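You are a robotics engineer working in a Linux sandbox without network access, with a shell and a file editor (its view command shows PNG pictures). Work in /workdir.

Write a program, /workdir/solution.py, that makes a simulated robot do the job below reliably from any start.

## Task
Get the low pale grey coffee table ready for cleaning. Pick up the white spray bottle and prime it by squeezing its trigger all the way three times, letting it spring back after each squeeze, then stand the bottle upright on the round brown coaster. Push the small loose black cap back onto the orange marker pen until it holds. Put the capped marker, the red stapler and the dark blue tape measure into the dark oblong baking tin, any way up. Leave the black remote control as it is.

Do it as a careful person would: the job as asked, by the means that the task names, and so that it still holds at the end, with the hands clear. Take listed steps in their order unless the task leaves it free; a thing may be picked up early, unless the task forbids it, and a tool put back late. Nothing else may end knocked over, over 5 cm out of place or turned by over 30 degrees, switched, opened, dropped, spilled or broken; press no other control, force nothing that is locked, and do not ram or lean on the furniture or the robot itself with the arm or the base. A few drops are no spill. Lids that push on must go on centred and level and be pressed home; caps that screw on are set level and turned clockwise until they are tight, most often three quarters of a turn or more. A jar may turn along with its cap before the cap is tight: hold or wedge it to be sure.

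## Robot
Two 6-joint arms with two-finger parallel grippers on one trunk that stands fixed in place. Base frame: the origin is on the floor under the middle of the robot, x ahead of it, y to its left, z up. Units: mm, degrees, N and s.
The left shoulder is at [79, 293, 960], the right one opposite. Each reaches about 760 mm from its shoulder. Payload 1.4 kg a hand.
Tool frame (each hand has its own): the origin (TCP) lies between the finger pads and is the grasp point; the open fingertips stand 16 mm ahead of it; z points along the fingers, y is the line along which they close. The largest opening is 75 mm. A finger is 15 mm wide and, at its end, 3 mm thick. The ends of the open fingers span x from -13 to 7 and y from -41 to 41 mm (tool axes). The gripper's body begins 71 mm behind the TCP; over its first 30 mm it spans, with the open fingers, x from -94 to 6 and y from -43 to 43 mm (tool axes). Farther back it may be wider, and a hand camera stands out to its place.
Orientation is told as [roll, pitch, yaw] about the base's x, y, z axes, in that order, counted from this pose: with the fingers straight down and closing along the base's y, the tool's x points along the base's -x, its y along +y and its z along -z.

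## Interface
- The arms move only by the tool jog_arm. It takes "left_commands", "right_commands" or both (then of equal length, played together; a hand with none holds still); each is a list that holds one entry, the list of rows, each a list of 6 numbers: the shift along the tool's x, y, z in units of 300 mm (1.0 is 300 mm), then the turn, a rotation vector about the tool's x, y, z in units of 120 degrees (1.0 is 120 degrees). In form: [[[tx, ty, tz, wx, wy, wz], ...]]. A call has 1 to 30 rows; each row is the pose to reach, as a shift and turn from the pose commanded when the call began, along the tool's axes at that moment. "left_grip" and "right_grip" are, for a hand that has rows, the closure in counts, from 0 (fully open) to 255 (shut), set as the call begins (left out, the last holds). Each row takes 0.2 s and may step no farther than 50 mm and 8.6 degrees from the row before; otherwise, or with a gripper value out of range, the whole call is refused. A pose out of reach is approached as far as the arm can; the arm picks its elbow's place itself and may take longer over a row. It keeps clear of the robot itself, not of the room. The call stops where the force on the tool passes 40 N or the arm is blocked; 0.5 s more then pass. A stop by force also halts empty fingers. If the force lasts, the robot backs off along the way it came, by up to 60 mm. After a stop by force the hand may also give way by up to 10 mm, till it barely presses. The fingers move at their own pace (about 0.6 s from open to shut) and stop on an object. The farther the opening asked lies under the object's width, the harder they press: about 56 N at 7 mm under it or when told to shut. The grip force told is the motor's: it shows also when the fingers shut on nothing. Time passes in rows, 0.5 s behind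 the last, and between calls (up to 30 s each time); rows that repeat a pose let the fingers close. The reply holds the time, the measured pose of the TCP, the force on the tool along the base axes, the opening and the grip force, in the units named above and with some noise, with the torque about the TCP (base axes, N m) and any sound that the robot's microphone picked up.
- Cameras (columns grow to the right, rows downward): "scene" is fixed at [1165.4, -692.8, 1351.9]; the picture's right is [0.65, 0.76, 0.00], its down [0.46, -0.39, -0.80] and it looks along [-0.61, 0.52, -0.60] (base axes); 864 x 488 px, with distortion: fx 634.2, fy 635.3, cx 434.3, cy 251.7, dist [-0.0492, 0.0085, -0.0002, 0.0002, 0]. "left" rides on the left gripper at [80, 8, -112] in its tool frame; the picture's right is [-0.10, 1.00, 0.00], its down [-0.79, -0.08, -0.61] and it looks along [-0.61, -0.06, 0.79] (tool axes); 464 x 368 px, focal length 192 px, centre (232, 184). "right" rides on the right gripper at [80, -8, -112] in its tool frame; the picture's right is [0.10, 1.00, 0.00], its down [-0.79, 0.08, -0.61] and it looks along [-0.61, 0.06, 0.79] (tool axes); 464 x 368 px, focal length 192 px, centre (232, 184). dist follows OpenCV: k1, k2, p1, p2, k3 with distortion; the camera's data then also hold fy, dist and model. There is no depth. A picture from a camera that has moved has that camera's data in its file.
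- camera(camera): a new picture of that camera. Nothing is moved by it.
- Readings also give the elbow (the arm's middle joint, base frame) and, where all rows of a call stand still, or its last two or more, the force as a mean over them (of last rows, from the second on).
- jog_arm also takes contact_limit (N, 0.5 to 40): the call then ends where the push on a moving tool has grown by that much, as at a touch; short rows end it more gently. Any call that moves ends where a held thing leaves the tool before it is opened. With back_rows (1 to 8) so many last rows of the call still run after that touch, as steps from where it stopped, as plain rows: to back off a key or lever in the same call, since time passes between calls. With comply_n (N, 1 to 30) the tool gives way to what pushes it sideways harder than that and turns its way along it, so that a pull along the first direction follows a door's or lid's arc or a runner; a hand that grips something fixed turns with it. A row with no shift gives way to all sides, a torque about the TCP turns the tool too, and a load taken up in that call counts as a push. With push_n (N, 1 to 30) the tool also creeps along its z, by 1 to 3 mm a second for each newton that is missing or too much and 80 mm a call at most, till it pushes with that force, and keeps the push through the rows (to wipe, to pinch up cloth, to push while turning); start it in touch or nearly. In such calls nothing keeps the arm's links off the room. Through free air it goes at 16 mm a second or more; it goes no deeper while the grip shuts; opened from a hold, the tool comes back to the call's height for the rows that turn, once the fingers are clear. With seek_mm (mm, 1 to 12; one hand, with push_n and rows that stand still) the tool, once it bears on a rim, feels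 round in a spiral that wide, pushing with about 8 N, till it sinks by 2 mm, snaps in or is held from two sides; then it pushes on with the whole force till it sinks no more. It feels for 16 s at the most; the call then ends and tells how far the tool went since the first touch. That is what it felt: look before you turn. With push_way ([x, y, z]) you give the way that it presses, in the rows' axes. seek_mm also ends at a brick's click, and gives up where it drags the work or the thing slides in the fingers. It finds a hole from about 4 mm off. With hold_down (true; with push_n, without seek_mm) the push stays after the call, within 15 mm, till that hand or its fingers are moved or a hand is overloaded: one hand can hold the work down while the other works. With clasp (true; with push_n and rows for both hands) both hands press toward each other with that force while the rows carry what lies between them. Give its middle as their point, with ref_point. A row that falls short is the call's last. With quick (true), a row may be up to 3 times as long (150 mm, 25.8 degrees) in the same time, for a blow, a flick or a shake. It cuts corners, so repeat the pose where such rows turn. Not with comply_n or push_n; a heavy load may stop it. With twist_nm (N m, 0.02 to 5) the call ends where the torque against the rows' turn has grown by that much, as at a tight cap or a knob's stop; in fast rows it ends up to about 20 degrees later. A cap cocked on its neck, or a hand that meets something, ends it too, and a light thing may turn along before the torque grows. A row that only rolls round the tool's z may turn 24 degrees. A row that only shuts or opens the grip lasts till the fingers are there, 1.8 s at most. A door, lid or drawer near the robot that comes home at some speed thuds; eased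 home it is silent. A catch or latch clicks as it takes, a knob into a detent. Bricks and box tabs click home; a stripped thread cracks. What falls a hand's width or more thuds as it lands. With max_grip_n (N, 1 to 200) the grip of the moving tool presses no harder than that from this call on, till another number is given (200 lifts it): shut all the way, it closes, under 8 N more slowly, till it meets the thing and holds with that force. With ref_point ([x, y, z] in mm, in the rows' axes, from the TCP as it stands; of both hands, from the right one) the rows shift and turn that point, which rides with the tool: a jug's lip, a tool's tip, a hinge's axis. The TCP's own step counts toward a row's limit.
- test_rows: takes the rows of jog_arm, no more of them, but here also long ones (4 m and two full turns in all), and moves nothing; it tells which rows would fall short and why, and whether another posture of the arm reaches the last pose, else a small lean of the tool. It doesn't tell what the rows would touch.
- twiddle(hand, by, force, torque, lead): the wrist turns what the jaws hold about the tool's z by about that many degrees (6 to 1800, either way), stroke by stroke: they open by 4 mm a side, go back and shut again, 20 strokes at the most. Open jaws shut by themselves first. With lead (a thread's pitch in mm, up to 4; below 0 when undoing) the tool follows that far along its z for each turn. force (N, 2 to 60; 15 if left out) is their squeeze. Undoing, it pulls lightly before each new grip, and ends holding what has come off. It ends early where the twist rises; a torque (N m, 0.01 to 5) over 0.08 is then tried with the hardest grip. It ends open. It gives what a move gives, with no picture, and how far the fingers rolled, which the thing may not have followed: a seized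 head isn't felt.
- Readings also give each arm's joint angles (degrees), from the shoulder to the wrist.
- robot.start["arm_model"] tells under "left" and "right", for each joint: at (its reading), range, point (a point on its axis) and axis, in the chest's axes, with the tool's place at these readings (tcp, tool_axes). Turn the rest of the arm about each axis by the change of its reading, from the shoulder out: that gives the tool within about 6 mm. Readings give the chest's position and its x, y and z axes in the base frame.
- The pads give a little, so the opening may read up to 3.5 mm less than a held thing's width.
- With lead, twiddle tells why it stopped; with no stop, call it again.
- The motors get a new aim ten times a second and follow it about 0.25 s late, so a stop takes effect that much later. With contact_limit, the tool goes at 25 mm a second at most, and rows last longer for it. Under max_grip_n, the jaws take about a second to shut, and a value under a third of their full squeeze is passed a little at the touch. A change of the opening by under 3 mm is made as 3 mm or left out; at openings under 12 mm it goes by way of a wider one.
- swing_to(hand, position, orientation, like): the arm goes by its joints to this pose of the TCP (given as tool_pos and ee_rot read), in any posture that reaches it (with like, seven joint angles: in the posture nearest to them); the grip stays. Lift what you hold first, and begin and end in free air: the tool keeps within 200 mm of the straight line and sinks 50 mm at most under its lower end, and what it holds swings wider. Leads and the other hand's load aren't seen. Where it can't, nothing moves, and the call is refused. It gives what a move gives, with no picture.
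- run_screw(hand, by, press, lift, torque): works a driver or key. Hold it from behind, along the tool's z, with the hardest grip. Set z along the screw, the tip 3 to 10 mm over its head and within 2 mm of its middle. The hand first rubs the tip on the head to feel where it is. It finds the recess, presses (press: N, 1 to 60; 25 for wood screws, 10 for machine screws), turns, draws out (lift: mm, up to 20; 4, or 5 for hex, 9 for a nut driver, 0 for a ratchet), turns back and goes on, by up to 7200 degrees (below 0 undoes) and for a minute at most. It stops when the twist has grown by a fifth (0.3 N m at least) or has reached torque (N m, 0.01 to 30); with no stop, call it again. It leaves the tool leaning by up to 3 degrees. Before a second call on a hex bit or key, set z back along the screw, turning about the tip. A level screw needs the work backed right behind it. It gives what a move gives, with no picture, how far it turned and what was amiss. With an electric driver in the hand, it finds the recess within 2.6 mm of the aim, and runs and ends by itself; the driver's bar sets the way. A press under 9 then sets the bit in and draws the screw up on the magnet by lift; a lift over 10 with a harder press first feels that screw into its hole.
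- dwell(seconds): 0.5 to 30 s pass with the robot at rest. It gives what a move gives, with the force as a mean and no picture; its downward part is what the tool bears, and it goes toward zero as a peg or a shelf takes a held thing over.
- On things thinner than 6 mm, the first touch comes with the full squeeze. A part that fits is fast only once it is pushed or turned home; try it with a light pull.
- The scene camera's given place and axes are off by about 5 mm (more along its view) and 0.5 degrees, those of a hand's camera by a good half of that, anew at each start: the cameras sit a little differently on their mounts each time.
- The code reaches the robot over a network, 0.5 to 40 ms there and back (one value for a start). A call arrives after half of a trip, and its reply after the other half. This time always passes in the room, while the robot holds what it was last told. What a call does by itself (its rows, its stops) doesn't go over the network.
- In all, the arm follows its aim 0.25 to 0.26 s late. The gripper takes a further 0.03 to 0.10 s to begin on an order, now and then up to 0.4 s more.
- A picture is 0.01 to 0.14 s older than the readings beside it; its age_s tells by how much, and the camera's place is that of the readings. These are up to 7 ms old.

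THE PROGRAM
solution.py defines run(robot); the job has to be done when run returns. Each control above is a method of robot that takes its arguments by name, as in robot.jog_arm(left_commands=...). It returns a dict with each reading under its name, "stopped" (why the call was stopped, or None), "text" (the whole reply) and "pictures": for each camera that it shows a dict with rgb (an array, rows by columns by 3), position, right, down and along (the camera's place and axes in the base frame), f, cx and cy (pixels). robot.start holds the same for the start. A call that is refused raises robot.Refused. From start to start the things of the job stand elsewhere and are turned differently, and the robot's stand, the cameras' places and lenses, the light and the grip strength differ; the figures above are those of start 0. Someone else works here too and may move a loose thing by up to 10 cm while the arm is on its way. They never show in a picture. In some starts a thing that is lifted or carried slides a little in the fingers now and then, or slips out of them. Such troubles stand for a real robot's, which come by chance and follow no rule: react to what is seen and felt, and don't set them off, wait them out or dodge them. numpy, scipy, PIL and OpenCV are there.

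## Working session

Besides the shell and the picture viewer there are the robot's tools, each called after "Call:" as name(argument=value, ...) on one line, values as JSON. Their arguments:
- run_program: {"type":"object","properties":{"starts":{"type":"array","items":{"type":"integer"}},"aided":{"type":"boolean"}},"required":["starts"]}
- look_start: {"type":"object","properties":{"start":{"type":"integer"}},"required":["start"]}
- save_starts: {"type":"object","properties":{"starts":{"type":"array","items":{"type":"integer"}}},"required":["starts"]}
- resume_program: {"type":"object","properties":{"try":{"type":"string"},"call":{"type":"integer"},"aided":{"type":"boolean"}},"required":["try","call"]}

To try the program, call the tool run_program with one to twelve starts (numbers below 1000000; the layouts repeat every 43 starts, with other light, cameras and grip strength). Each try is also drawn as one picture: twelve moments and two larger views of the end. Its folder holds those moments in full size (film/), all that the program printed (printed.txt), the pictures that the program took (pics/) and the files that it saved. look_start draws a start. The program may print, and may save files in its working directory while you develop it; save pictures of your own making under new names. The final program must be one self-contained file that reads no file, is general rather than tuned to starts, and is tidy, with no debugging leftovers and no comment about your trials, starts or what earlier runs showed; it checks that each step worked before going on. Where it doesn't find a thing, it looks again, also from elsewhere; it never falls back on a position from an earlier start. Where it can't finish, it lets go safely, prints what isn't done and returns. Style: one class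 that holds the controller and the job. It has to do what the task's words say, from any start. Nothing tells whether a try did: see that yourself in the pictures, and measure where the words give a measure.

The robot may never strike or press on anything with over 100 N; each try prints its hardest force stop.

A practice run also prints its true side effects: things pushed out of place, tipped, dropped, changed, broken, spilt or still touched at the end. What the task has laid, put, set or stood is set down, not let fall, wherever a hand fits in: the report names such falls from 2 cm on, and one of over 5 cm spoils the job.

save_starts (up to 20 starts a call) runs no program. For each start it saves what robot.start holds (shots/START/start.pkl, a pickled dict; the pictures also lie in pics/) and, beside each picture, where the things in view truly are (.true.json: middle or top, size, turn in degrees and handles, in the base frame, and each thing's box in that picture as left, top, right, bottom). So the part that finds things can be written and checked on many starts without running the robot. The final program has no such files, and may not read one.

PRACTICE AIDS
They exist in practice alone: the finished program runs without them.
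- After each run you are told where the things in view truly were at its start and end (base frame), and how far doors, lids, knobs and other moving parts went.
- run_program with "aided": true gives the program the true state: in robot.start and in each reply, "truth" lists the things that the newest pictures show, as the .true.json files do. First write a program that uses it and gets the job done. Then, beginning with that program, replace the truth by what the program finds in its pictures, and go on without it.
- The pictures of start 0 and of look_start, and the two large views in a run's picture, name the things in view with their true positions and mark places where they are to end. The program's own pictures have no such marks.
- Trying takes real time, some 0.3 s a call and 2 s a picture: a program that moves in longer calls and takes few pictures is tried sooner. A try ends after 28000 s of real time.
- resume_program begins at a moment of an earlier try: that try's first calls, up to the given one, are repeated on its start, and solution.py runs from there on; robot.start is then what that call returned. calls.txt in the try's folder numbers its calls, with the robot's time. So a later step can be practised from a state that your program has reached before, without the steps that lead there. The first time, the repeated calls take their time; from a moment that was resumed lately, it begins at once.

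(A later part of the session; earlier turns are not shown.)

```bash
cd /workdir && ls && wc -l src/* && cat src/b_arm* && grep -n "parked" -r src *.py | grep -v "^solution"
```

```text
__pycache__
anchor.py
batch.py
build.py
calib0.py
colstat.py
cov1.py
crop.py
d1.txt
d2.txt
dev.py
devtools.py
drive.txt
drv.py
drv2.py
dry2.txt
dry3.txt
e1.py
e10.py
e2.py
e3.py
e4.py
e5.py
e6.py
e7.py
e8.py
e9.py
ed.py
edg.py
ends.py
ends2.py
errfit.py
errmodel.py
fing.py
fing2.py
fric.py
fric2.py
grip0.py
grip1.py
hooks.py
kin0.py
lg.sh
lib0.py
look1.py
mont.py
off.py
ord.txt
ovs.py
perpic.py
pics
rect.py
runs
sfm.py
shapefit.py
shapes0.py
sheet.py
shots
sol_028.py
solution.py
src
src_026
src_027
src_028
src_030
src_036
src_039
src_041
src_047
src_050
src_056
src_058
src_059
start0
stiff0.py
t_865.py
t_865b.py
t_865c.py
t_886.py
t_886b.py
t_886c.py
t_890.py
t_890b.py
t_901.py
t_a.py
t_carry.py
t_cov.py
t_d1.py
t_d2.py
t_d54.py
t_dbg.py
t_dbg2.py
t_dig.py
t_fall.py
t_far.py
t_flat.py
t_gain.py
t_gap.py
t_gc.py
t_job.py
t_job2.py
t_lost.py
t_lu.py
t_lu2.py
t_lu3.py
t_m2.py
t_m3.py
t_m4.py
t_mate.py
t_nib.py
t_nib2.py
t_nib3.py
t_ord.py
t_park.py
t_piv.py
t_prep.py
t_rake.py
t_rev.py
t_s3.py
t_scene.py
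t_spur.py
t_spur2.py
t_spur3.py
t_spur4.py
t_sq.py
t_tin.py
t_tip.py
t_tr.py
t_x.py
tab.py
tab2.py
v
x1.py
x10.py
x11.py
x2.py
x3.py
x4.py
x5.py
x6.py
x7.py
x8.py
x9.py
zoom.py
   119 src/a_geometry.py
    97 src/b_arm.py
   181 src/c_shapes.py
   123 src/cc_grips.py
   311 src/d_vision.py
   309 src/e_belief.py
   450 src/f_motion.py
   338 src/g_handling.py
   144 src/h_bottle.py
   343 src/i_cap.py
    67 src/j_tin.py
    83 src/k_job.py
  2565 total
# The arms. Joints: base yaw, shoulder, elbow and wrist pitch, wrist yaw, roll.

SIDE = {"left": 1, "right": -1}
OTHER = {"left": "right", "right": "left"}
LINKS = [((0, 0, 0), 2), ((20, 0, 0), 1), ((0, 0, 264), 1),
         ((-60, 0, 245), 1), ((0, 0, 74), 0), ((0, 0, 0), 2)]
WRIST_TO_TCP = np.array([44, 0, 166.3])
LOWEST = np.array([-110, -84, 23, -85, -83, -115])
HIGHEST = np.array([110, 119, 165, 85, 83, 115])
STIFFNESS = np.array([80, 80, 80, 10, 10, 10]) * 1000 * RAD  # N mm a degree
MOST_SAG = np.array([1, 4, 4, 12, 8, 3])
FINGERS_DOWN = turn(Y, 180)


def arm_base(hand):
    return np.array([60, 300 * SIDE[hand], 960.0])


def farness(pose):
    """How far a place on the table is from the nearer arm."""
    return min(np.linalg.norm((pose[:3, 3] - arm_base(hand))[:2]) for hand in SIDE)


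def link_poses(hand, joints):
    """The poses of the six links, and last of the tool, for one or many postures."""
    poses = [shift(*arm_base(hand))]
    for (offset, axis), angle in zip(LINKS, joints.T):
        poses.append(poses[-1] @ shift(*offset) @ turn((X, Y, Z)[axis], angle))
    return poses[1:] + [poses[-1] @ shift(*WRIST_TO_TCP)]


def tool_at(hand, joints):
    return link_poses(hand, joints)[-1]


def joints_for(hand, tool):
    """The elbow-up joint angles for one or many tool poses; NaN where it is too far."""
    x, y, z = (tool[..., :3, 3] - tool[..., :3, :3] @ WRIST_TO_TCP - arm_base(hand)).T
    yaw = np.arctan2(y, x)
    ahead = np.cos(yaw) * tool[..., 0, :3].T + np.sin(yaw) * tool[..., 1, :3].T
    aside = np.cos(yaw) * tool[..., 1, :3].T - np.sin(yaw) * tool[..., 0, :3].T
    pitch = np.arctan2(ahead[2], tool[..., 2, 2])
    out, up = np.hypot(x, y) - 20 - 74 * np.sin(pitch), z - 74 * np.cos(pitch)
    upper, fore = 264, np.hypot(60, 245)
    cosine = (out**2 + up**2 - upper**2 - fore**2) / (2 * upper * fore)
    bend = np.arccos(np.where(abs(cosine) > 1, np.nan, cosine))
    shoulder = np.arctan2(out, up) - np.arctan2(fore * np.sin(bend), upper + fore * cosine)
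    elbow = bend + np.arctan2(60, 245)
    return wrap(np.array([yaw, shoulder, elbow, pitch - shoulder - elbow,
                          np.arcsin(np.clip(-aside[2], -1, 1)),
                          np.arctan2(aside[0], aside[1])]).T / RAD)


def yielding(links, point, force):
    """How many degrees the soft joints give under a force at a point."""
    torques = [np.sum(np.cross(point - link[..., :3, 3], force) * link[..., :3, axis], axis=-1)
               for link, (_, axis) in zip(links, LINKS)]
    return np.array(torques).T / STIFFNESS


def friction(links):
    """How many degrees the joints trail their command; the more, the farther the arm is out."""
    out = np.linalg.norm((links[5] - links[0])[:2, 3]) / 400
    growth = np.array([0, 0.47, 0.37, 0.36, 0, 0])
    return np.maximum([0.14, 0.27, -0.14, -0.2, 0.27, 0.2] + out * growth, 0.05)


def aimed(point, yaw, tilt, roll=0):
    """A tool pose whose fingers are raised by a tilt from straight down toward a yaw."""
    return shift(*point) @ turn(Z, yaw) @ turn(Y, 180 - tilt) @ turn(Z, roll)


def parked(hand):
    """The joints of an arm that waits, high up and out at its side."""
    return np.array([30 * SIDE[hand], 20, 115, 25, 0, 0])


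def travel(a, b):
    """Roughly how far the hand goes between two sets of joint angles."""
    return np.linalg.norm((a - b) * [7, 8, 6, 4, 3, 1.5], axis=-1)


def strain(hand, joints):
    """How awkward postures are: 0 while no joint is near its end, infinite at an end.

    A nearly straight elbow follows its commands badly, and a low one may meet the trunk.
    """
    yaw, shoulder = joints[..., 0] * RAD, joints[..., 1] * RAD
    ahead = (20 + 264 * np.sin(shoulder)) * np.cos(np.minimum(SIDE[hand] * yaw, 0))
    elbow = np.maximum((ahead - 150) / 2, 88 - joints[..., 1])
    spare = np.concatenate([np.minimum(joints - LOWEST, HIGHEST - joints), elbow[..., None]],
                           axis=-1)
    costs = ramp(spare, 20, 0) ** 2
    costs[..., 2] += 3 * ramp(joints[..., 2], 52, 23) ** 2
    return np.where(spare > 2, costs, np.inf).sum(axis=-1)


src/f_motion.py:192:        for centre in [start, goal, (start + goal) / 2, parked(hand)] * 9:
src/f_motion.py:235:        if travel(self.joints(hand), parked(hand)) > 60:
src/f_motion.py:236:            self.move(hand, parked(hand))
src/f_motion.py:265:        return self.move(hand, joints if cost < np.inf else parked(hand))
src/b_arm.py:73:def parked(hand):
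off.py:10:    for h in SIDE: setjoints(j,h,parked(h))
sol_028.py:177:def parked(hand):
sol_028.py:1202:        for centre in [start, goal, (start + goal) / 2, parked(hand)] * 9:
sol_028.py:1261:        if travel(self.joints(hand), parked(hand)) > 60:
sol_028.py:1262:            self.move(hand, parked(hand))
sol_028.py:1289:        return self.move(hand, joints if cost < np.inf else parked(hand))
t_job.py:8:    for h in SIDE: j.error[j.slot[h,'offset']]=r.normal(0,[1.8,.7,1,2.3,1.6,2.8]);j.arms[h].command=tool_at(h,parked(h));j.arms[h].adrift=False
```

```bash
cd /workdir && cat src/f_motion*
```

```text
    # Moving the arms.

    def readings_for(self, hand, poses):
        """The joint readings at which a tool is truly at one or many poses."""
        return joints_for(hand, inverse(self.trunk()) @ poses) - self.bias(hand)

    def solve(self, hand, pose, excess=0):
        """The joint readings for a pose; None if it is out of reach."""
        joints = self.readings_for(hand, pose)
        in_range = (LOWEST - excess <= joints) & (joints <= HIGHEST + excess)
        return joints if in_range.all() else None

    def solids(self, name, pose=None):
        pose = self.pose(name) if pose is None else pose
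        return placed(pose, TIN_WALLS if name == "tin" else SHAPES[name])

    def obstacles(self, *without):
        """The trunk, and the arms and things but for those named and what they hold."""
        parts = list(TRUNK)
        for hand in SIDE.keys() - without:
            parts += arm_shape(self.links(hand), self.opening(hand))
        for name, thing in self.things.items():
            if name not in without and thing.holder not in without:
                parts += self.solids(name)
        for name, pose in self.packed.items():
            parts += self.solids(name, self.pose("tin") @ pose)
        return parts

    def load(self, hand):
        """The parts that a hand carries, in its own axes."""
        return [part for name, thing in self.things.items() if thing.holder == hand
                for part in self.solids(name, thing.pose)]

    def room(self, hand, joints, opening, obstacles, load=(), credit=8):
        """How far an arm and its load stay from the obstacles and the table.

        Fingers and load may go down to the table; they count as higher by a credit.
        """
        links = self.links(hand, joints)
        arm, load = arm_shape(links, opening)[1:], placed(links[6], load)
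        heights = np.array([part.points[:, 2].min() - TABLE for part in arm + load])
        heights[len(arm) - 6:] += credit
        return min(gap(arm + load, obstacles), heights.min())

    def leeway(self, aims):
        """How far apart the robot's controller takes the arms to be at commanded joints."""
        shapes = {hand: arm_shape(link_poses(hand, aims[hand] if hand in aims else self.aim(hand)),
                                  self.opening(hand)) for hand in SIDE}
        return min(gap(*shapes.values()), *(gap(shapes[hand][1:], TRUNK) for hand in aims))

    def mishap(self, hand, what, joints=None):
        """Returns the error for a mishap, and has later plans avoid the arm's posture."""
        self.arms[hand].mishaps.append(self.joints(hand) if joints is None else joints)
        return RuntimeError(what)

    def aim(self, hand):
        return joints_for(hand, self.arms[hand].command)

    def send(self, commands, **options):
        """Plays lists of commanded poses, one for each moving hand; returns any stop."""
        rows = {}
        for hand, poses in commands.items():
            back = inverse(self.arms[hand].command)
            twists = np.array([to_twist(back @ pose) for pose in poses])
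            rows[hand + "_commands"] = [np.c_[twists[:, 3:] / 300, twists[:, :3] / 120].tolist()]
        if max(np.abs(row).max() for row in rows.values()) > 0.03:
            verdict = self.robot.test_rows(**rows)["text"]
            if "would fall short" in verdict:
                LOG(verdict[:600])  #DEV
                raise self.mishap(hand, "the arm can't follow its path",
                                  joints_for(hand, poses[-1]))
        self.note(self.robot.jog_arm(**rows, **options))
        stopped = self.reply["stopped"] or ("out of reach" in self.reply["text"] and "out of reach")
        for hand, arm in self.arms.items():
            if stopped:  # A stop voids the commanded poses of both arms.
                arm.command, arm.adrift = tool_reading(self.reply, hand), True
            elif hand in commands:
                arm.command = commands[hand][-1]
        if stopped: LOG('STOP', stopped, [l for l in self.reply['text'].split('\n') if 'reach' in l])  #DEV
        self.check_holds()
        return stopped

    def drive(self, hand, path, pace, **options):
        """Takes an arm along a path of joint readings, pace mm a row; returns any stop.

        The command leads the path by the joints' friction, by the load and by
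        the sag that was left after the last move.
        """
        arm, aims, middle = self.arms[hand], [], 0 * Z
        if arm.held:
            middle = carry(self.things[arm.held].pose, 80 * Z * (arm.held == "bottle"))
        for before, joints in zip(path, path[1:]):
            arm.way = np.where(abs(joints - before) > 0.08, np.sign(joints - before), arm.way)
            links = self.links(hand, joints)
            weight = WEIGHTS.get(arm.held, 0) * Z
            bearing = yielding(links, carry(links[6], middle), weight)
            aims.append(joints + arm.sag + bearing + friction(links) * arm.way)
        poses = paced([arm.command] + [tool_at(hand, aim) for aim in aims], pace)
        poses.append(poses[-1])
        turned = sum(angle for _, angle in map(apart, poses, poses[1:]))
        for chunk in np.array_split(poses, int(max(len(poses) / 30.5, turned / 130)) + 1):
            stopped = self.send({hand: chunk}, **options)
            if stopped:
                arm.way = np.zeros(6)
                return stopped
        print(json.dumps([hand,arm.held,*[x.tolist() for x in (path[0],path[-1],aims[-1],self.joints(hand),arm.way,yielding(links, carry(links[6], middle), Z))],self.reply['t']]),file=open('drive.txt','a'))  #DEV
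        arm.sag = np.clip(arm.sag + 0.65 * (path[-1] - self.joints(hand)), -MOST_SAG, MOST_SAG)
        arm.adrift = arm.adrift or travel(path[-1], self.joints(hand)) > 70
        return None

    def line(self, hand, goal, pace=20, **options):
        """Takes a tool straight to a pose; returns any stop."""
        path = [self.solve(hand, pose, 3) for pose in between(self.tool(hand), goal, 10)]
        if any(joints is None for joints in path):
            raise self.mishap(hand, "a pose is out of reach")
        return self.drive(hand, [self.joints(hand)] + path, pace, **options)

    def glide(self, hand, goal, pace=20, within=np.inf):
        """Takes a tool straight through free air, and corrects it till it is near enough."""
        allowed = within + WEIGHTS.get(self.arms[hand].held, 0)
        for _ in range(4):
            stopped = self.line(hand, goal, pace)
            distance, angle = apart(self.tool(hand), goal)
            LOG('glide', hand, round(distance,1), round(angle,1))  #DEV
            if stopped or distance > allowed + 12 or (distance < within and angle < within / 2):
                break
        if stopped or distance > allowed + 6:
            raise self.mishap(hand, "the arm met something")

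    def relax(self, hand):
        """Commands an arm to where it is, so that it neither bears nor presses."""
        arm = self.arms[hand]
        arm.sag = arm.way = np.zeros(6)
        self.send({hand: paced([arm.command, tool_at(hand, self.joints(hand))], 15)[-30:]})

    def route(self, hand, goal, margin, level):
        """A path of joint readings that keeps a margin from everything, or None.

        Near its ends the path may be as close to things as the ends are. A level
        path keeps the load upright, and close over the table where it can.
        """
        start, obstacles, load = self.joints(hand), self.obstacles(hand), self.load(hand)

        def room(joints):
            return min(self.room(hand, joints, self.opening(hand), obstacles, load),
                       self.leeway({hand: joints}) + 15)

        ends = [(joints, room(joints)) for joints in (start, goal)]

        def spare(joints):
            return -1 if joints is None else room(joints) - min(
                margin, *(free - 4 + margin / 160 * travel(end, joints) for end, free in ends))

        def leg(i, j):
            if level:
                return [self.solve(hand, pose, 2) for pose in between(tools[i], tools[j], 12)]
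            return np.linspace(stops[i], stops[j], int(travel(stops[i], stops[j]) / 12) + 2)[1:]

        def is_free(postures):
            checked, free = postures[0], 0
            for joints in postures:
                if joints is None or travel(checked, joints) > free:
                    checked, free = joints, spare(joints)
                    if free < 0:
                        return False
            return True

        stops = [start, goal]
        stops += [stop for stop in self.waypoints(hand, goal, level) if spare(stop) > 0]
        tools = self.links(hand, np.array(stops))[6]
        heights = np.zeros(len(stops))
        if level:
            heights = (tools @ self.things["bottle"].pose)[:, 2, 3] - TABLE
        queue, paths = [(0, 0, 0)], {}
        while queue and 1 not in paths:
            cost, before, i = heapq.heappop(queue)
            if i in paths or (i and not is_free(leg(before, i))):
                continue
            paths[i] = [*paths[before], *leg(before, i)] if i else [start]
            for j, stop in enumerate(stops):
                height = (heights[i] + heights[j]) / 2
                length = travel(stops[i], stop) * max(1, height / CARRY_HEIGHTS[0])
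                detour = length + travel(stop, goal) - travel(stops[i], goal)
                heapq.heappush(queue, (cost + detour + 25 * (j != 1), i, j))
        return paths.get(1)

    def waypoints(self, hand, goal, level):
        """Joint readings that a path to a goal might go by; None for those out of reach."""
        start = self.joints(hand)
        poses = [pose for tool in self.links(hand, np.array([start, goal]))[6]
                 for way in (40, 90, 160) for pose in (shift(z=way) @ tool, tool @ shift(z=-way))]
        for centre in [start, goal, (start + goal) / 2, parked(hand)] * 9:
            joints = np.clip(centre + self.random.normal([0, -15, 5, 0, 0, 0], 18), LOWEST, HIGHEST)
            poses.append(self.links(hand, joints)[6])
        if level:
            grip = self.hold(hand).pose
            poses = [shift(*bottle[:2, 3], TABLE + height) @ turn(Z, heading(bottle[:2, 0])) @ grip
                     for bottle in poses @ inverse(grip) for height in CARRY_HEIGHTS]
        return [self.solve(hand, pose) for pose in poses]

    def move(self, hand, goal):
        """Takes an arm through free air to a pose, or to given joint readings."""
        arm = self.arms[hand]
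        goal = self.solve(hand, goal, 2) if goal.ndim == 2 else goal
        if goal is None:
            raise RuntimeError("a pose is out of reach")
        if arm.adrift and self.room(hand, self.joints(hand), self.opening(hand),
                                    self.obstacles(hand), self.load(hand)) > 20:
            self.anchor(hand)
        ways = [(22, True), (14, True)] if arm.held == "bottle" else []
        ways += [(28, False), (20, False), (10, False)]
        path = next(filter(None, (self.route(hand, goal, *way) for way in ways)), None)
        if not path:
            raise self.mishap(hand, "no free path", goal)
        if self.drive(hand, path, 28 if arm.held else 42):
            raise RuntimeError("the arm met something")

    def anchor(self, hand):
        """Makes the robot's commanded pose, vague after a stop, the one on record."""
        arm, reading = self.arms[hand], tool_reading(self.reply, hand)
        if apart(arm.command, reading)[0] > 35 + 15 * WEIGHTS.get(arm.held, 0):
            arm.command, arm.sag = reading, np.zeros(6)
        rotation = Rotation.from_matrix((arm.command @ FINGERS_DOWN)[:3, :3])
        angles = rotation.as_euler("xyz", degrees=True)
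        try:
            self.note(self.robot.swing_to(
                hand=hand, position=arm.command[:3, 3].tolist(), orientation=angles.tolist(),
                like=list(self.reply[hand + "_joint angles"])))
            arm.adrift = False
        except self.robot.Refused as refusal:
            LOG('anchor refused', refusal)  #DEV
            arm.adrift = True

    def park(self, hand):
        if travel(self.joints(hand), parked(hand)) > 60:
            self.move(hand, parked(hand))

    def outlying(self, places):
        """How far places (x, y) are outside the field where things may be laid."""
        return np.maximum((places @ self.field[:, :2].T + self.field[:, 2]).max(axis=1), 0)

    def make_way(self, hand, goal, margin=60):
        """Takes an arm, with any load over the table, out of the other's way to a goal."""
        if not self.arms[hand].held or goal is None:
            return self.park(hand)
        other, tool, load = OTHER[hand], self.tool(hand), self.load(hand)
        obstacles = self.obstacles(hand)
        swept = [part for joints in np.linspace(self.joints(other), goal, 4)
                 for part in arm_shape(self.links(other, joints), 75)]
        places = box(range(280, 560, 40), range(-480, 481, 40), TABLE + np.array([110, 190, 290]))
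        poses = np.array([shift(*place - tool[:3, 3]) @ spun(tool, spin)
                          for place in places for spin in (-60, -30, 0, 30, 60)])
        postures = self.readings_for(hand, poses)
        costs = strain(hand, postures) + self.outlying(poses[:, :2, 3]) / 30

        def judge(joints):
            links = self.links(hand, joints)
            free = (gap(arm_shape(links, 14) + placed(links[6], load), swept, margin) >= margin
                    and self.room(hand, joints, 14, obstacles, load) > 35)
            return 0 if free else np.inf

        options = [(cost + travel(self.joints(hand), joints) / 300, joints)
                   for cost, joints in zip(costs, postures) if cost < np.inf]
        cost, joints = cheapest(options, judge, 1000, 1)[:2]
        return self.move(hand, joints if cost < np.inf else parked(hand))

    def set_grip(self, hand, opening, force=200):
        counts = int(np.clip(round(255 * (1 - opening / 75)), 0, 255))
        self.send({hand: [self.arms[hand].command] * 2}, max_grip_n=force,
                  **{hand + "_grip": counts})

    def wait(self, seconds):
        self.note(self.robot.dwell(seconds=seconds))
        self.check_holds()

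    def check_holds(self):
        """Raises if a thing has left the fingers; it is then sought under the hand."""
        for hand, arm in self.arms.items():
            if arm.held and self.opening(hand) < arm.width - 5:
                name = arm.held
                self.let_go(hand, 60)
                self.lose(name)
                raise RuntimeError(f"the {name} slipped from the fingers")

    def let_go(self, hand, doubt):
        """Notes that what a hand held now rests on the table."""
        arm = self.arms[hand]
        pose = settled(arm.held, self.pose(arm.held))
        if arm.held == "bottle" and np.linalg.norm((pose - self.pose("coaster"))[:2, 3]) < 30:
            pose = shift(z=6) @ pose
        self.register(arm.held, pose, on_table(arm.held, pose, doubt, doubt))
        arm.held, arm.sag = None, np.zeros(6)

    # Looking.

    def picture(self, camera):
        return make_view(camera, self.robot.camera(camera=camera)["pictures"][camera])

    def look(self, camera, present=()):
        """Takes a picture and returns the names of the things seen in it."""
        view = self.picture(camera)
        seen = self.study(view, present=present)
        SHOW(self, view)  #DEV
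        return seen

    def survey(self):
        """Looks over the table with all cameras, to find the things and the robot's errors."""
        for hand in SIDE:
            self.anchor(hand)
            self.set_grip(hand, 75)
            self.glide(hand, shift(z=max(10, 830 - self.tool(hand)[2, 3])) @ self.tool(hand), 40)
            self.park(hand)
        shots = [(self.reply, self.picture("scene"))]
        for hand, side in SIDE.items():
            for x, y, yaw, tilt, roll in SURVEY:
                self.move(hand, aimed((x, y * side, 820), yaw * side, tilt, roll * side))
                shots.append((self.reply, self.picture(hand)))
            self.park(hand)
        SAVE('shots', shots)  #DEV
        self.interpret(shots)
        self.chart_table(shots)

    def interpret(self, shots):
        """Digests the survey's pictures in several orders and keeps the best supported
        outcome, since a false match early on spoils the matches after it."""
        (scene, *views), outcomes = shots, []
        crossed = views[len(SURVEY):] + views[:len(SURVEY)]
        for order in (shots, [scene, *crossed], [scene, *views[::-1]], [scene, *crossed[::-1]],
                      [*views[::-1], scene]):
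            self.forget()
            self.digest(order)
            score = sum(min(thing.sightings, 6) + 2 for thing in self.things.values())
            LOG('outcome', score, len(self.things))  #DEV
            outcomes.append((score - len(outcomes), self.error, self.spread, self.things))
            if score >= 57:
                break
        score, self.error, self.spread, self.things = max(outcomes, key=lambda outcome: outcome[0])
        if score < 25:
            self.forget()
            raise RuntimeError("too few things show on the table")

    def chart_table(self, shots):
        """Notes the field where things may be laid: among the things, and on bare
        table between the arms, well away from its edges."""
        now, votes = self.reply, 0
        grid = np.stack(np.meshgrid(np.arange(100, 700, 10), np.arange(-400, 400, 10),
                                    [TABLE]), axis=-1)[:, :, 0]
        for self.reply, view in shots:
            seen = carry(inverse(self.eye(view.camera)), grid)
            pixels = np.clip(project(view, seen), -10, 2000)
            clear = self.clear_view(view, "tin")
            usable = look_up(view, clear[None], 0, pixels) & (seen[..., 2] > 40)
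            votes = votes + usable * (sample(view.pale, pixels) - 0.6)
        self.reply = now
        bare = grid[minimum_filter(votes, 17, mode="constant") > 0]
        SAVE('votes', votes)  #DEV
        places = [self.pose(name)[:2, 3] for name in self.things]
        self.field = ConvexHull([*bare[:, :2], *places]).equations

    def digest(self, shots):
        """Goes over the survey's pictures three times, each time from better guesses."""
        now = self.reply
        for wanted in (PLAIN_THINGS, PLAIN_THINGS, ()):
            if not wanted:
                for name in PLAIN_THINGS + FAINT_THINGS:
                    self.elect(name, shots)
            self.spread += 0.1 * self.prior
            for name, thing in self.things.items():
                self.register(name, thing.pose, on_table(name, thing.pose, 6, 3))
            for reply, view in shots:
                self.note(reply)
                if view.camera in SIDE:
                    self.match_fingers(view)
                self.study(view, 0)
                for name in wanted:
                    if name not in self.things:
                        self.seek(view, name, np.inf)
                if not wanted: SHOW(self, view)  #DEV
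            LOG('sightings', {n: t.sightings for n, t in self.things.items()})  #DEV
            if wanted:
                self.things = {name: thing for name, thing in self.things.items()
                               if thing.sightings > 1}
        self.note(now)

    def elect(self, name, shots):
        """Of the poses that single pictures suggest for a thing, takes the best supported."""
        poses, sights = [self.things.pop(name).pose] if name in self.things else [], []
        for self.reply, view in shots:
            sights.append(self.sight(view, name))
            score, pose = search(*sights[-1], name, RESTS[name][:1], 0, np.inf)
            if score > 0.62 and all(np.max(apart(pose, known)) > 8 for known in poses):
                poses.append(pose)
        slop = np.diag([0.5, 0.5, 0.5, 2, 2, 2])
        votes = [support(name, pose, on_table(name, pose, 3.5, 2) + slop, sights) for pose in poses]
        LOG('elect', name, [(round(v,2), *p[:2,3].round(), round(heading(p[:2,0]+p[:2,2]))) for v,p in zip(votes,poses)])  #DEV
        if max(votes, default=0) > 0.2:
            pose = poses[np.argmax(votes)]
            self.register(name, pose, on_table(name, pose, 6, 3))

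    def viewpoints(self, hand, name):
        """Tool poses to look for a thing from: first on its last place, then on all the table."""
        poses = [aimed((x, y * SIDE[hand], 820), yaw * SIDE[hand], tilt, roll * SIDE[hand])
                 for x, y, yaw, tilt, roll in SURVEY]
        if name in self.things:
            place = self.pose(name)[:3, 3]
            yaw = heading(place - arm_base(hand))
            near = [aimed(place, yaw + swing, tilt) @ shift(x=-50, z=-back)
                    for swing in (0, 35, -35) for back, tilt in ((170, 10), (200, 35), (330, 25))]
            near = [pose for pose in near if np.isfinite(self.reach(hand, pose)[0]) and self.room(
                hand, self.readings_for(hand, pose), 75, self.obstacles(hand)) > 45 and (
                name != "bottle" or pose[2, 3] > TABLE + 300)]
            poses = near[::2][:3] + poses
        return poses

    def find(self, name):
        """Looks for a thing that isn't where it was, from more and more places."""
        def shows(camera):
            view = self.picture(camera)
            found = name in self.study(view) or self.seek(view, name, np.inf)
            SHOW(self, view, 'find ' + name)  #DEV
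            return found

        if name in self.things:
            self.things[name].sought = True
            self.wait(1.5)
        self.withdraw()
        if shows("scene"):
            return
        place = self.pose(name)[:3, 3] if name in self.things else np.zeros(3)
        for hand in sorted(SIDE, key=lambda hand: np.linalg.norm(place - arm_base(hand))):
            if not self.arms[hand].held:
                self.set_grip(hand, 75)
                for pose in self.viewpoints(hand, name):
                    self.make_way(OTHER[hand], self.solve(hand, pose))
                    self.move(hand, pose)
                    if shows(hand):
                        return
                self.park(hand)
                if shows("scene"):
                    return
        if name in self.things:
            self.things[name].handled = True  # It may have been knocked over.
        raise RuntimeError(f"the {name} can't be found")

    def locate(self, *names):
        """Finds those of the named things whose place isn't known."""
        for name in names:
            if name not in self.things or self.things[name].lost:
                self.find(name)
```

```bash
cd /workdir && cat src/e_belief*
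```

```text
# What is known of the room and the robot, and how far it is trusted.

PLAIN_THINGS = ("bottle", "stapler", "pen", "coaster", "tin")
FAINT_THINGS = ("tape", "remote", "cap")
SURE_ENOUGH = {"cap": 0.82, "tin": 0.68, "tape": 0.68}
SURVEY = [(330, 350, 0, 0, 0), (440, 280, -10, 12, 0), (400, 150, -50, 8, -40),
          (310, 130, -30, -5, 30)]
CHEST = shift(z=960)
MIDDLE = np.array([360, 0])
STAND_OFF, RELEASE = 75, 14
CARRY_HEIGHTS = 30, 45, 105
# For each base: from how high a thing is set down on it, and from how high without a check.
DESCENTS = {None: (25, 12), "coaster": (25, 12), "tin": (85, 26)}
CENTRED, ON_COASTER = 14, 28  # how far the bottle may be off the middle of the coaster
ATTEMPTS = 10
FIRST_PUSH, MOST_PUSH = 3, 30  # N
ENTERED = 3.5  # how far short of home the cap reads, at most, once the pen's nose is in
SLACK = 0.25
DOUBTS = {"trunk": [0.5, 1.2, 2.2, 10, 10, 6], ("scene", "mount"): [0.5, 0.5, 0.5, 5, 5, 9]}
for _hand in SIDE:
    DOUBTS[_hand, "offset"] = [2.5] * 6
    DOUBTS[_hand, "slack"] = [SLACK] * 6
    DOUBTS[_hand, "mount"] = [0.25, 0.25, 0.25, 3, 3, 5]


def tool_reading(reply, hand):
    pose = shift(*reply[hand + "_tool_pos"])
    pose[:3, :3] = Rotation.from_euler("xyz", reply[hand + "_ee_rot"], degrees=True).as_matrix()
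    return pose @ FINGERS_DOWN


def joint_reading(reply, hand):
    angles, sign = reply[hand + "_joint angles"], -SIDE[hand]
    return np.array([sign * angles[0], angles[1], angles[3], angles[4],
                     sign * (angles[5] - 90), sign * angles[6]])


def cheapest(options, judge, most, enough=12):
    """The cheapest of the options (cost, details), once a judge has added to their costs.

    The judge sees so many at the most, and none after enough of them passed.
    With none to be judged they count as they are. The cost is infinite if none will do.
    """
    options = sorted(options, key=lambda option: option[0])
    best = options[0] if options and not most else (np.inf, None, None)
    for cost, *details in options[:most]:
        if cost + 0.05 >= best[0] or not enough:
            break
        cost += judge(*details)
        enough -= cost < np.inf
        best = min(best, (cost, *details), key=lambda option: option[0])
    return best


def any_grip(*_):
    """The purpose that every hand and grip serves."""
    return 0


class Job:
    """The controller of the two arms, and the job that it does with them."""

    def __init__(self, robot):
        self.robot = robot
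        self.reply = robot.start
        self.slot = {key: slice(6 * i, 6 * i + 6) for i, key in enumerate([*DOUBTS, *SHAPES])}
        self.prior = np.diag(np.r_[np.ravel(list(DOUBTS.values())), np.zeros(6 * len(SHAPES))] ** 2)
        self.forget()
        self.packed, self.field = {}, None
        self.squeezes, self.tip, self.troubles, self.heard = 0, np.eye(4), [], ""
        self.random = np.random.default_rng(0)
        self.mounts = {}
        for camera, picture in robot.start["pictures"].items():
            carrier = tool_reading(robot.start, camera) if camera in SIDE else np.eye(4)
            self.mounts[camera] = inverse(carrier) @ make_view(camera, picture).given
        self.arms = {hand: SimpleNamespace(
            command=tool_reading(robot.start, hand), adrift=True, way=np.zeros(6),
            sag=np.zeros(6), held=None, width=0, rest=0, mishaps=[], pen_tries=0) for hand in SIDE}

    # Where everything is. One Kalman filter holds the errors of the robot's
    # readings and the places of the things, on the table or in a hand.

    def forget(self):
        self.error, self.spread, self.things = np.zeros(len(self.prior)), self.prior.copy(), {}

    def joints(self, hand):
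        return joint_reading(self.reply, hand)

    def opening(self, hand):
        return self.reply[hand + "_width"]

    def trunk(self):
        return CHEST @ from_twist(self.error[self.slot["trunk"]]) @ inverse(CHEST)

    def bias(self, hand):
        return self.error[self.slot[hand, "offset"]] + self.error[self.slot[hand, "slack"]]

    def links(self, hand, joints=None):
        """Where the links and the tool truly are at given joint readings."""
        joints = self.joints(hand) if joints is None else joints
        return self.trunk() @ np.array(link_poses(hand, joints + self.bias(hand)))

    def tool(self, hand):
        """The true pose of a hand; for anything else, the frame of the room."""
        return self.links(hand)[6] if hand in SIDE else np.eye(4)

    def eye(self, camera):
        twist = self.error[self.slot[camera, "mount"]]
        return self.tool(camera) @ self.mounts[camera] @ from_twist(twist)

    def pose(self, name):
        return self.tool(self.things[name].holder) @ self.things[name].pose

    def rates(self, hand, body):
        """How a body that rides on a hand moves with each unknown."""
        rates = np.zeros((6, len(self.error)))
        if hand in SIDE:
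            joints = np.array([lever(link, body)[:, axis]
                               for link, (_, axis) in zip(self.links(hand), LINKS)]).T
            rates[:, self.slot[hand, "offset"]] = rates[:, self.slot[hand, "slack"]] = joints
            rates[:, self.slot["trunk"]] = lever(CHEST, body)
        return rates

    def note(self, reply):
        """Takes in new readings. The farther an arm went, the less its old slack tells."""
        for hand in SIDE:
            went = abs(joint_reading(reply, hand) - self.joints(hand)).sum()
            keep = np.exp(-went / 80) * (1 - 0.08 * ramp(went, 0.3, 2))
            slot = self.slot[hand, "slack"]
            self.error[slot] *= keep
            self.spread[slot] *= keep
            self.spread[:, slot] *= keep
            self.spread[slot, slot] += (1 - keep**2) * SLACK**2 * np.eye(6)
        self.reply = reply
        self.heard += "".join(line for line in reply["text"].splitlines()
                              if line.startswith("heard"))

    def register(self, name, pose, spread, holder=None):
        """Starts afresh with a thing's pose, in the room or in a hand."""
        slot = self.slot[name]
        self.spread[slot] = self.spread[:, slot] = 0
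        self.spread[slot, slot] = spread
        thing = self.things.setdefault(name, SimpleNamespace(handled=False, lead=0))
        thing.pose, thing.holder, thing.handled = pose, holder, thing.handled or holder is not None
        thing.sightings, thing.lost, thing.astray, thing.sought = 0, False, False, False

    def lose(self, name):
        """Notes that a thing has surely moved or fallen over, so that only a search finds it."""
        thing = self.things[name]
        thing.lost = thing.astray = thing.handled = True

    def correct(self, rates, weight, pull):
        gain = self.spread @ rates.T @ np.linalg.inv(
            np.eye(len(pull)) + weight @ rates @ self.spread @ rates.T)
        self.error += gain @ pull
        self.spread -= gain @ weight @ rates @ self.spread
        self.spread = (self.spread + self.spread.T) / 2
        for name, thing in self.things.items():
            thing.pose = thing.pose @ from_twist(self.error[self.slot[name]])
            self.error[self.slot[name]] = 0

    def clear_view(self, view, name):
        """The pixels where nothing else that is known gets in the way of a thing."""
        back = inverse(self.eye(view.camera))
        covers, neighbours = [(placed(back, TRUNK)[0], 10)], []
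        for hand in SIDE:
            parts = arm_shape(back @ self.links(hand), self.opening(hand))
            if hand == view.camera:
                covers += [(part, 0.7) for part in [parts[4], *parts[-6:]]]
            elif name in self.things and self.things[name].holder == hand:
                covers += [(part, 1) for part in parts[-6::3]]
                neighbours += [(part, 4) for part in parts[:-6] + parts[-5:-3] + parts[-2:]]
            elif name in self.things and apart(self.tool(hand), self.pose(name))[0] < 200:
                covers += [(part, 10) for part in parts[:-6]] + [(part, 3) for part in parts[-6:]]
            else:
                covers += [(part, 14) for part in parts]
        poses = {other: self.pose(other) for other in self.things if other != name}
        poses.update({other: self.pose("tin") @ pose for other, pose in self.packed.items()})
        for other, pose in poses.items():
            (covers if other == "pen" else neighbours).extend(
                (part, 1.5) for part in placed(back @ pose, SHAPES[other]))
        # What lies behind a thing matters only if the thing has no strong colour.
        faint = main_part(name).colour in ("dark", "brown")
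        depth = (back @ self.pose(name))[2, 3] if name in self.things and not faint else np.inf
        covers += [(part, margin) for part, margin in neighbours if part.centre[2] < depth]
        clear = clear_of(view, covers)
        if view.camera in SIDE:
            clear[290:] = False
        return clear

    def match(self, view, name):
        """Fits a known thing to a picture: True if it is there, False if it is
        plainly not, None if the picture doesn't tell."""
        thing, pose, eye = self.things[name], self.pose(name), self.eye(view.camera)
        if thing.astray:
            return False
        if name == "tin" and unit(eye[:3, 3] - carry(pose, 69 * Z))[2] < 0.3:
            return None  # Its mouth is seen edge-on.
        rates = self.rates(thing.holder, pose) - self.rates(view.camera, pose)
        rates[:, self.slot[name]] += np.eye(6)
        rates[:, self.slot[view.camera, "mount"]] -= lever(eye, pose)
        spread, clear = rates @ self.spread @ rates.T, self.clear_view(view, name)
        fits = [fit_shape(view, shapes[name], inverse(eye) @ pose, spread, clear, name)
                for shapes in (SHAPES, EDGES) if name in shapes]
        fit = max(filter(None, fits), key=lambda fit: fit.quality, default=None)
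        LOG('match', view.camera, name, fit and (round(fit.quality,2), round(fit.shown,2), round(fit.surprise,1)))  #DEV
        if is_sound(fit, 0.12 if name == "cap" and thing.holder else 0.3):
            self.correct(rates, fit.weight, fit.pull)
            thing.sightings, thing.lost = thing.sightings + 1, False
            return True
        if fit and fit.shown > (0.35 if name == "tin" else 0.6):
            if fit.quality < 0.45 * ramp(fit.shown, 0.15, 0.6) or fit.surprise > 20:
                return False
        return None

    def match_fingers(self, view):
        """Learns from a hand's own fingers how its camera sits."""
        eye, tool = self.eye(view.camera), self.tool(view.camera)
        rates = np.zeros((6, len(self.error)))
        rates[:, self.slot[view.camera, "mount"]] = -lever(eye, tool)
        fit = fit_shape(view, fingers(self.opening(view.camera)), inverse(eye) @ tool,
                        rates @ self.spread @ rates.T, clear_of(view, []))
        LOG('match', view.camera, 'fingers', fit and (round(fit.quality,2), round(fit.shown,2), round(fit.surprise,1)))  #DEV
        if fit and fit.quality > 0.85 and fit.surprise < 20:
            self.correct(rates, fit.weight, fit.pull)

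    def seek(self, view, name, within):
        """Searches a picture for a thing on the table, round where it last was."""
        known = self.things.get(name)
        rests = RESTS[name] if known and known.handled else RESTS[name][:1]
        near, within = (self.pose(name)[:2, 3], within) if known else (0, np.inf)
        score, pose = search(*self.sight(view, name), name, rests, near, within)
        LOG('seek', view.camera, name, round(score,2), None if pose is None else (pose[:3,3].round(), round(heading(pose[:2,0]+pose[:2,2]))))  #DEV
        if known and score > 0.5:
            pose = min(pose @ turn(Z, range(0, 360, SYMMETRY.get(name, 360))),
                       key=lambda twin: apart(twin, known.pose)[1])
            if np.max(apart(pose, known.pose)) <= 12:
                known.lost = known.astray = False
        if score < SURE_ENOUGH.get(name, 0.72):
            return False
        self.register(name, pose, on_table(name, pose, 12, 6))
        self.things[name].lead = 0
        self.match(view, name)
        return True

    def sight(self, view, name):
        return view, self.eye(view.camera), self.clear_view(view, name)

    def loosen(self, name):
        """Allows for a thing's having moved on the table, or slid in the fingers."""
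        thing = self.things[name]
        if thing.holder:
            self.register(name, thing.pose, in_hand(thing.pose), thing.holder)
        else:
            pose = settled(name, thing.pose)
            self.register(name, pose, on_table(name, pose, 10, 5))

    def recover(self, view, name, within):
        """Looks round the place of a thing that isn't there; returns whether it was found."""
        # The tin seldom shows whole, as a search needs it; a looser fit follows a nudge.
        if name == "tin" and not self.things[name].lost:
            self.loosen(name)
            if self.match(view, name):
                return True
        self.things[name].lost = True
        return self.seek(view, name, within)

    def find_nib(self, view):
        """Turns the pen end for end if it has fitted the last pictures plainly better so."""
        def quality(change):
            fit = fit_shape(view, SHAPES["pen"], seen @ change, np.diag([1.0, 1, 0, 1, 1, 6]),
                            clear, "pen")
            return fit.quality if fit else 0

        _, eye, clear = self.sight(view, "pen")
        pen, seen = self.things["pen"], inverse(eye) @ self.pose("pen")
        slides = np.array([shift(z=way) for way in (-11, 0, 11)])
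        flips = slides @ shift(z=-9) @ turn(X, 180)
        kept, flipped = ([quality(change) for change in changes] for changes in (slides, flips))
        if min(max(kept), max(flipped)) > 0:
            trust = ramp(max(kept + flipped), 0.7, 0.9)
            pen.lead = min(pen.lead + trust * (max(kept) - max(flipped)), 0.25)
            LOG('nib', round(max(kept), 2), round(max(flipped), 2), round(pen.lead, 2))  #DEV
        if pen.lead < -0.08:
            LOG('nib flipped')  #DEV
            pen.pose, pen.lead = pen.pose @ flips[np.argmax(flipped)], -pen.lead
            self.loosen("pen")
            self.match(view, "pen")

    def study(self, view, within=180, present=()):
        """Updates every thing in a picture and returns the names of those seen.

        One that is plainly not at its place is sought within a distance of it,
        unless it is known to be present.
        """
        verdicts = dict.fromkeys(self.things)
        for _ in range(2):
            for name in SHAPES:
                if name in verdicts and not verdicts[name]:
                    verdicts[name] = self.match(view, name)
            if not any(verdicts.values()):
                break
        for name, verdict in verdicts.items():
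            if verdict is False and within and not (self.things[name].holder or name in present):
                verdicts[name] = self.recover(view, name, within)
        if verdicts.get("pen") and view.camera != OTHER.get(self.things["pen"].holder):
            self.find_nib(view)
        return {name for name, verdict in verdicts.items() if verdict}
```

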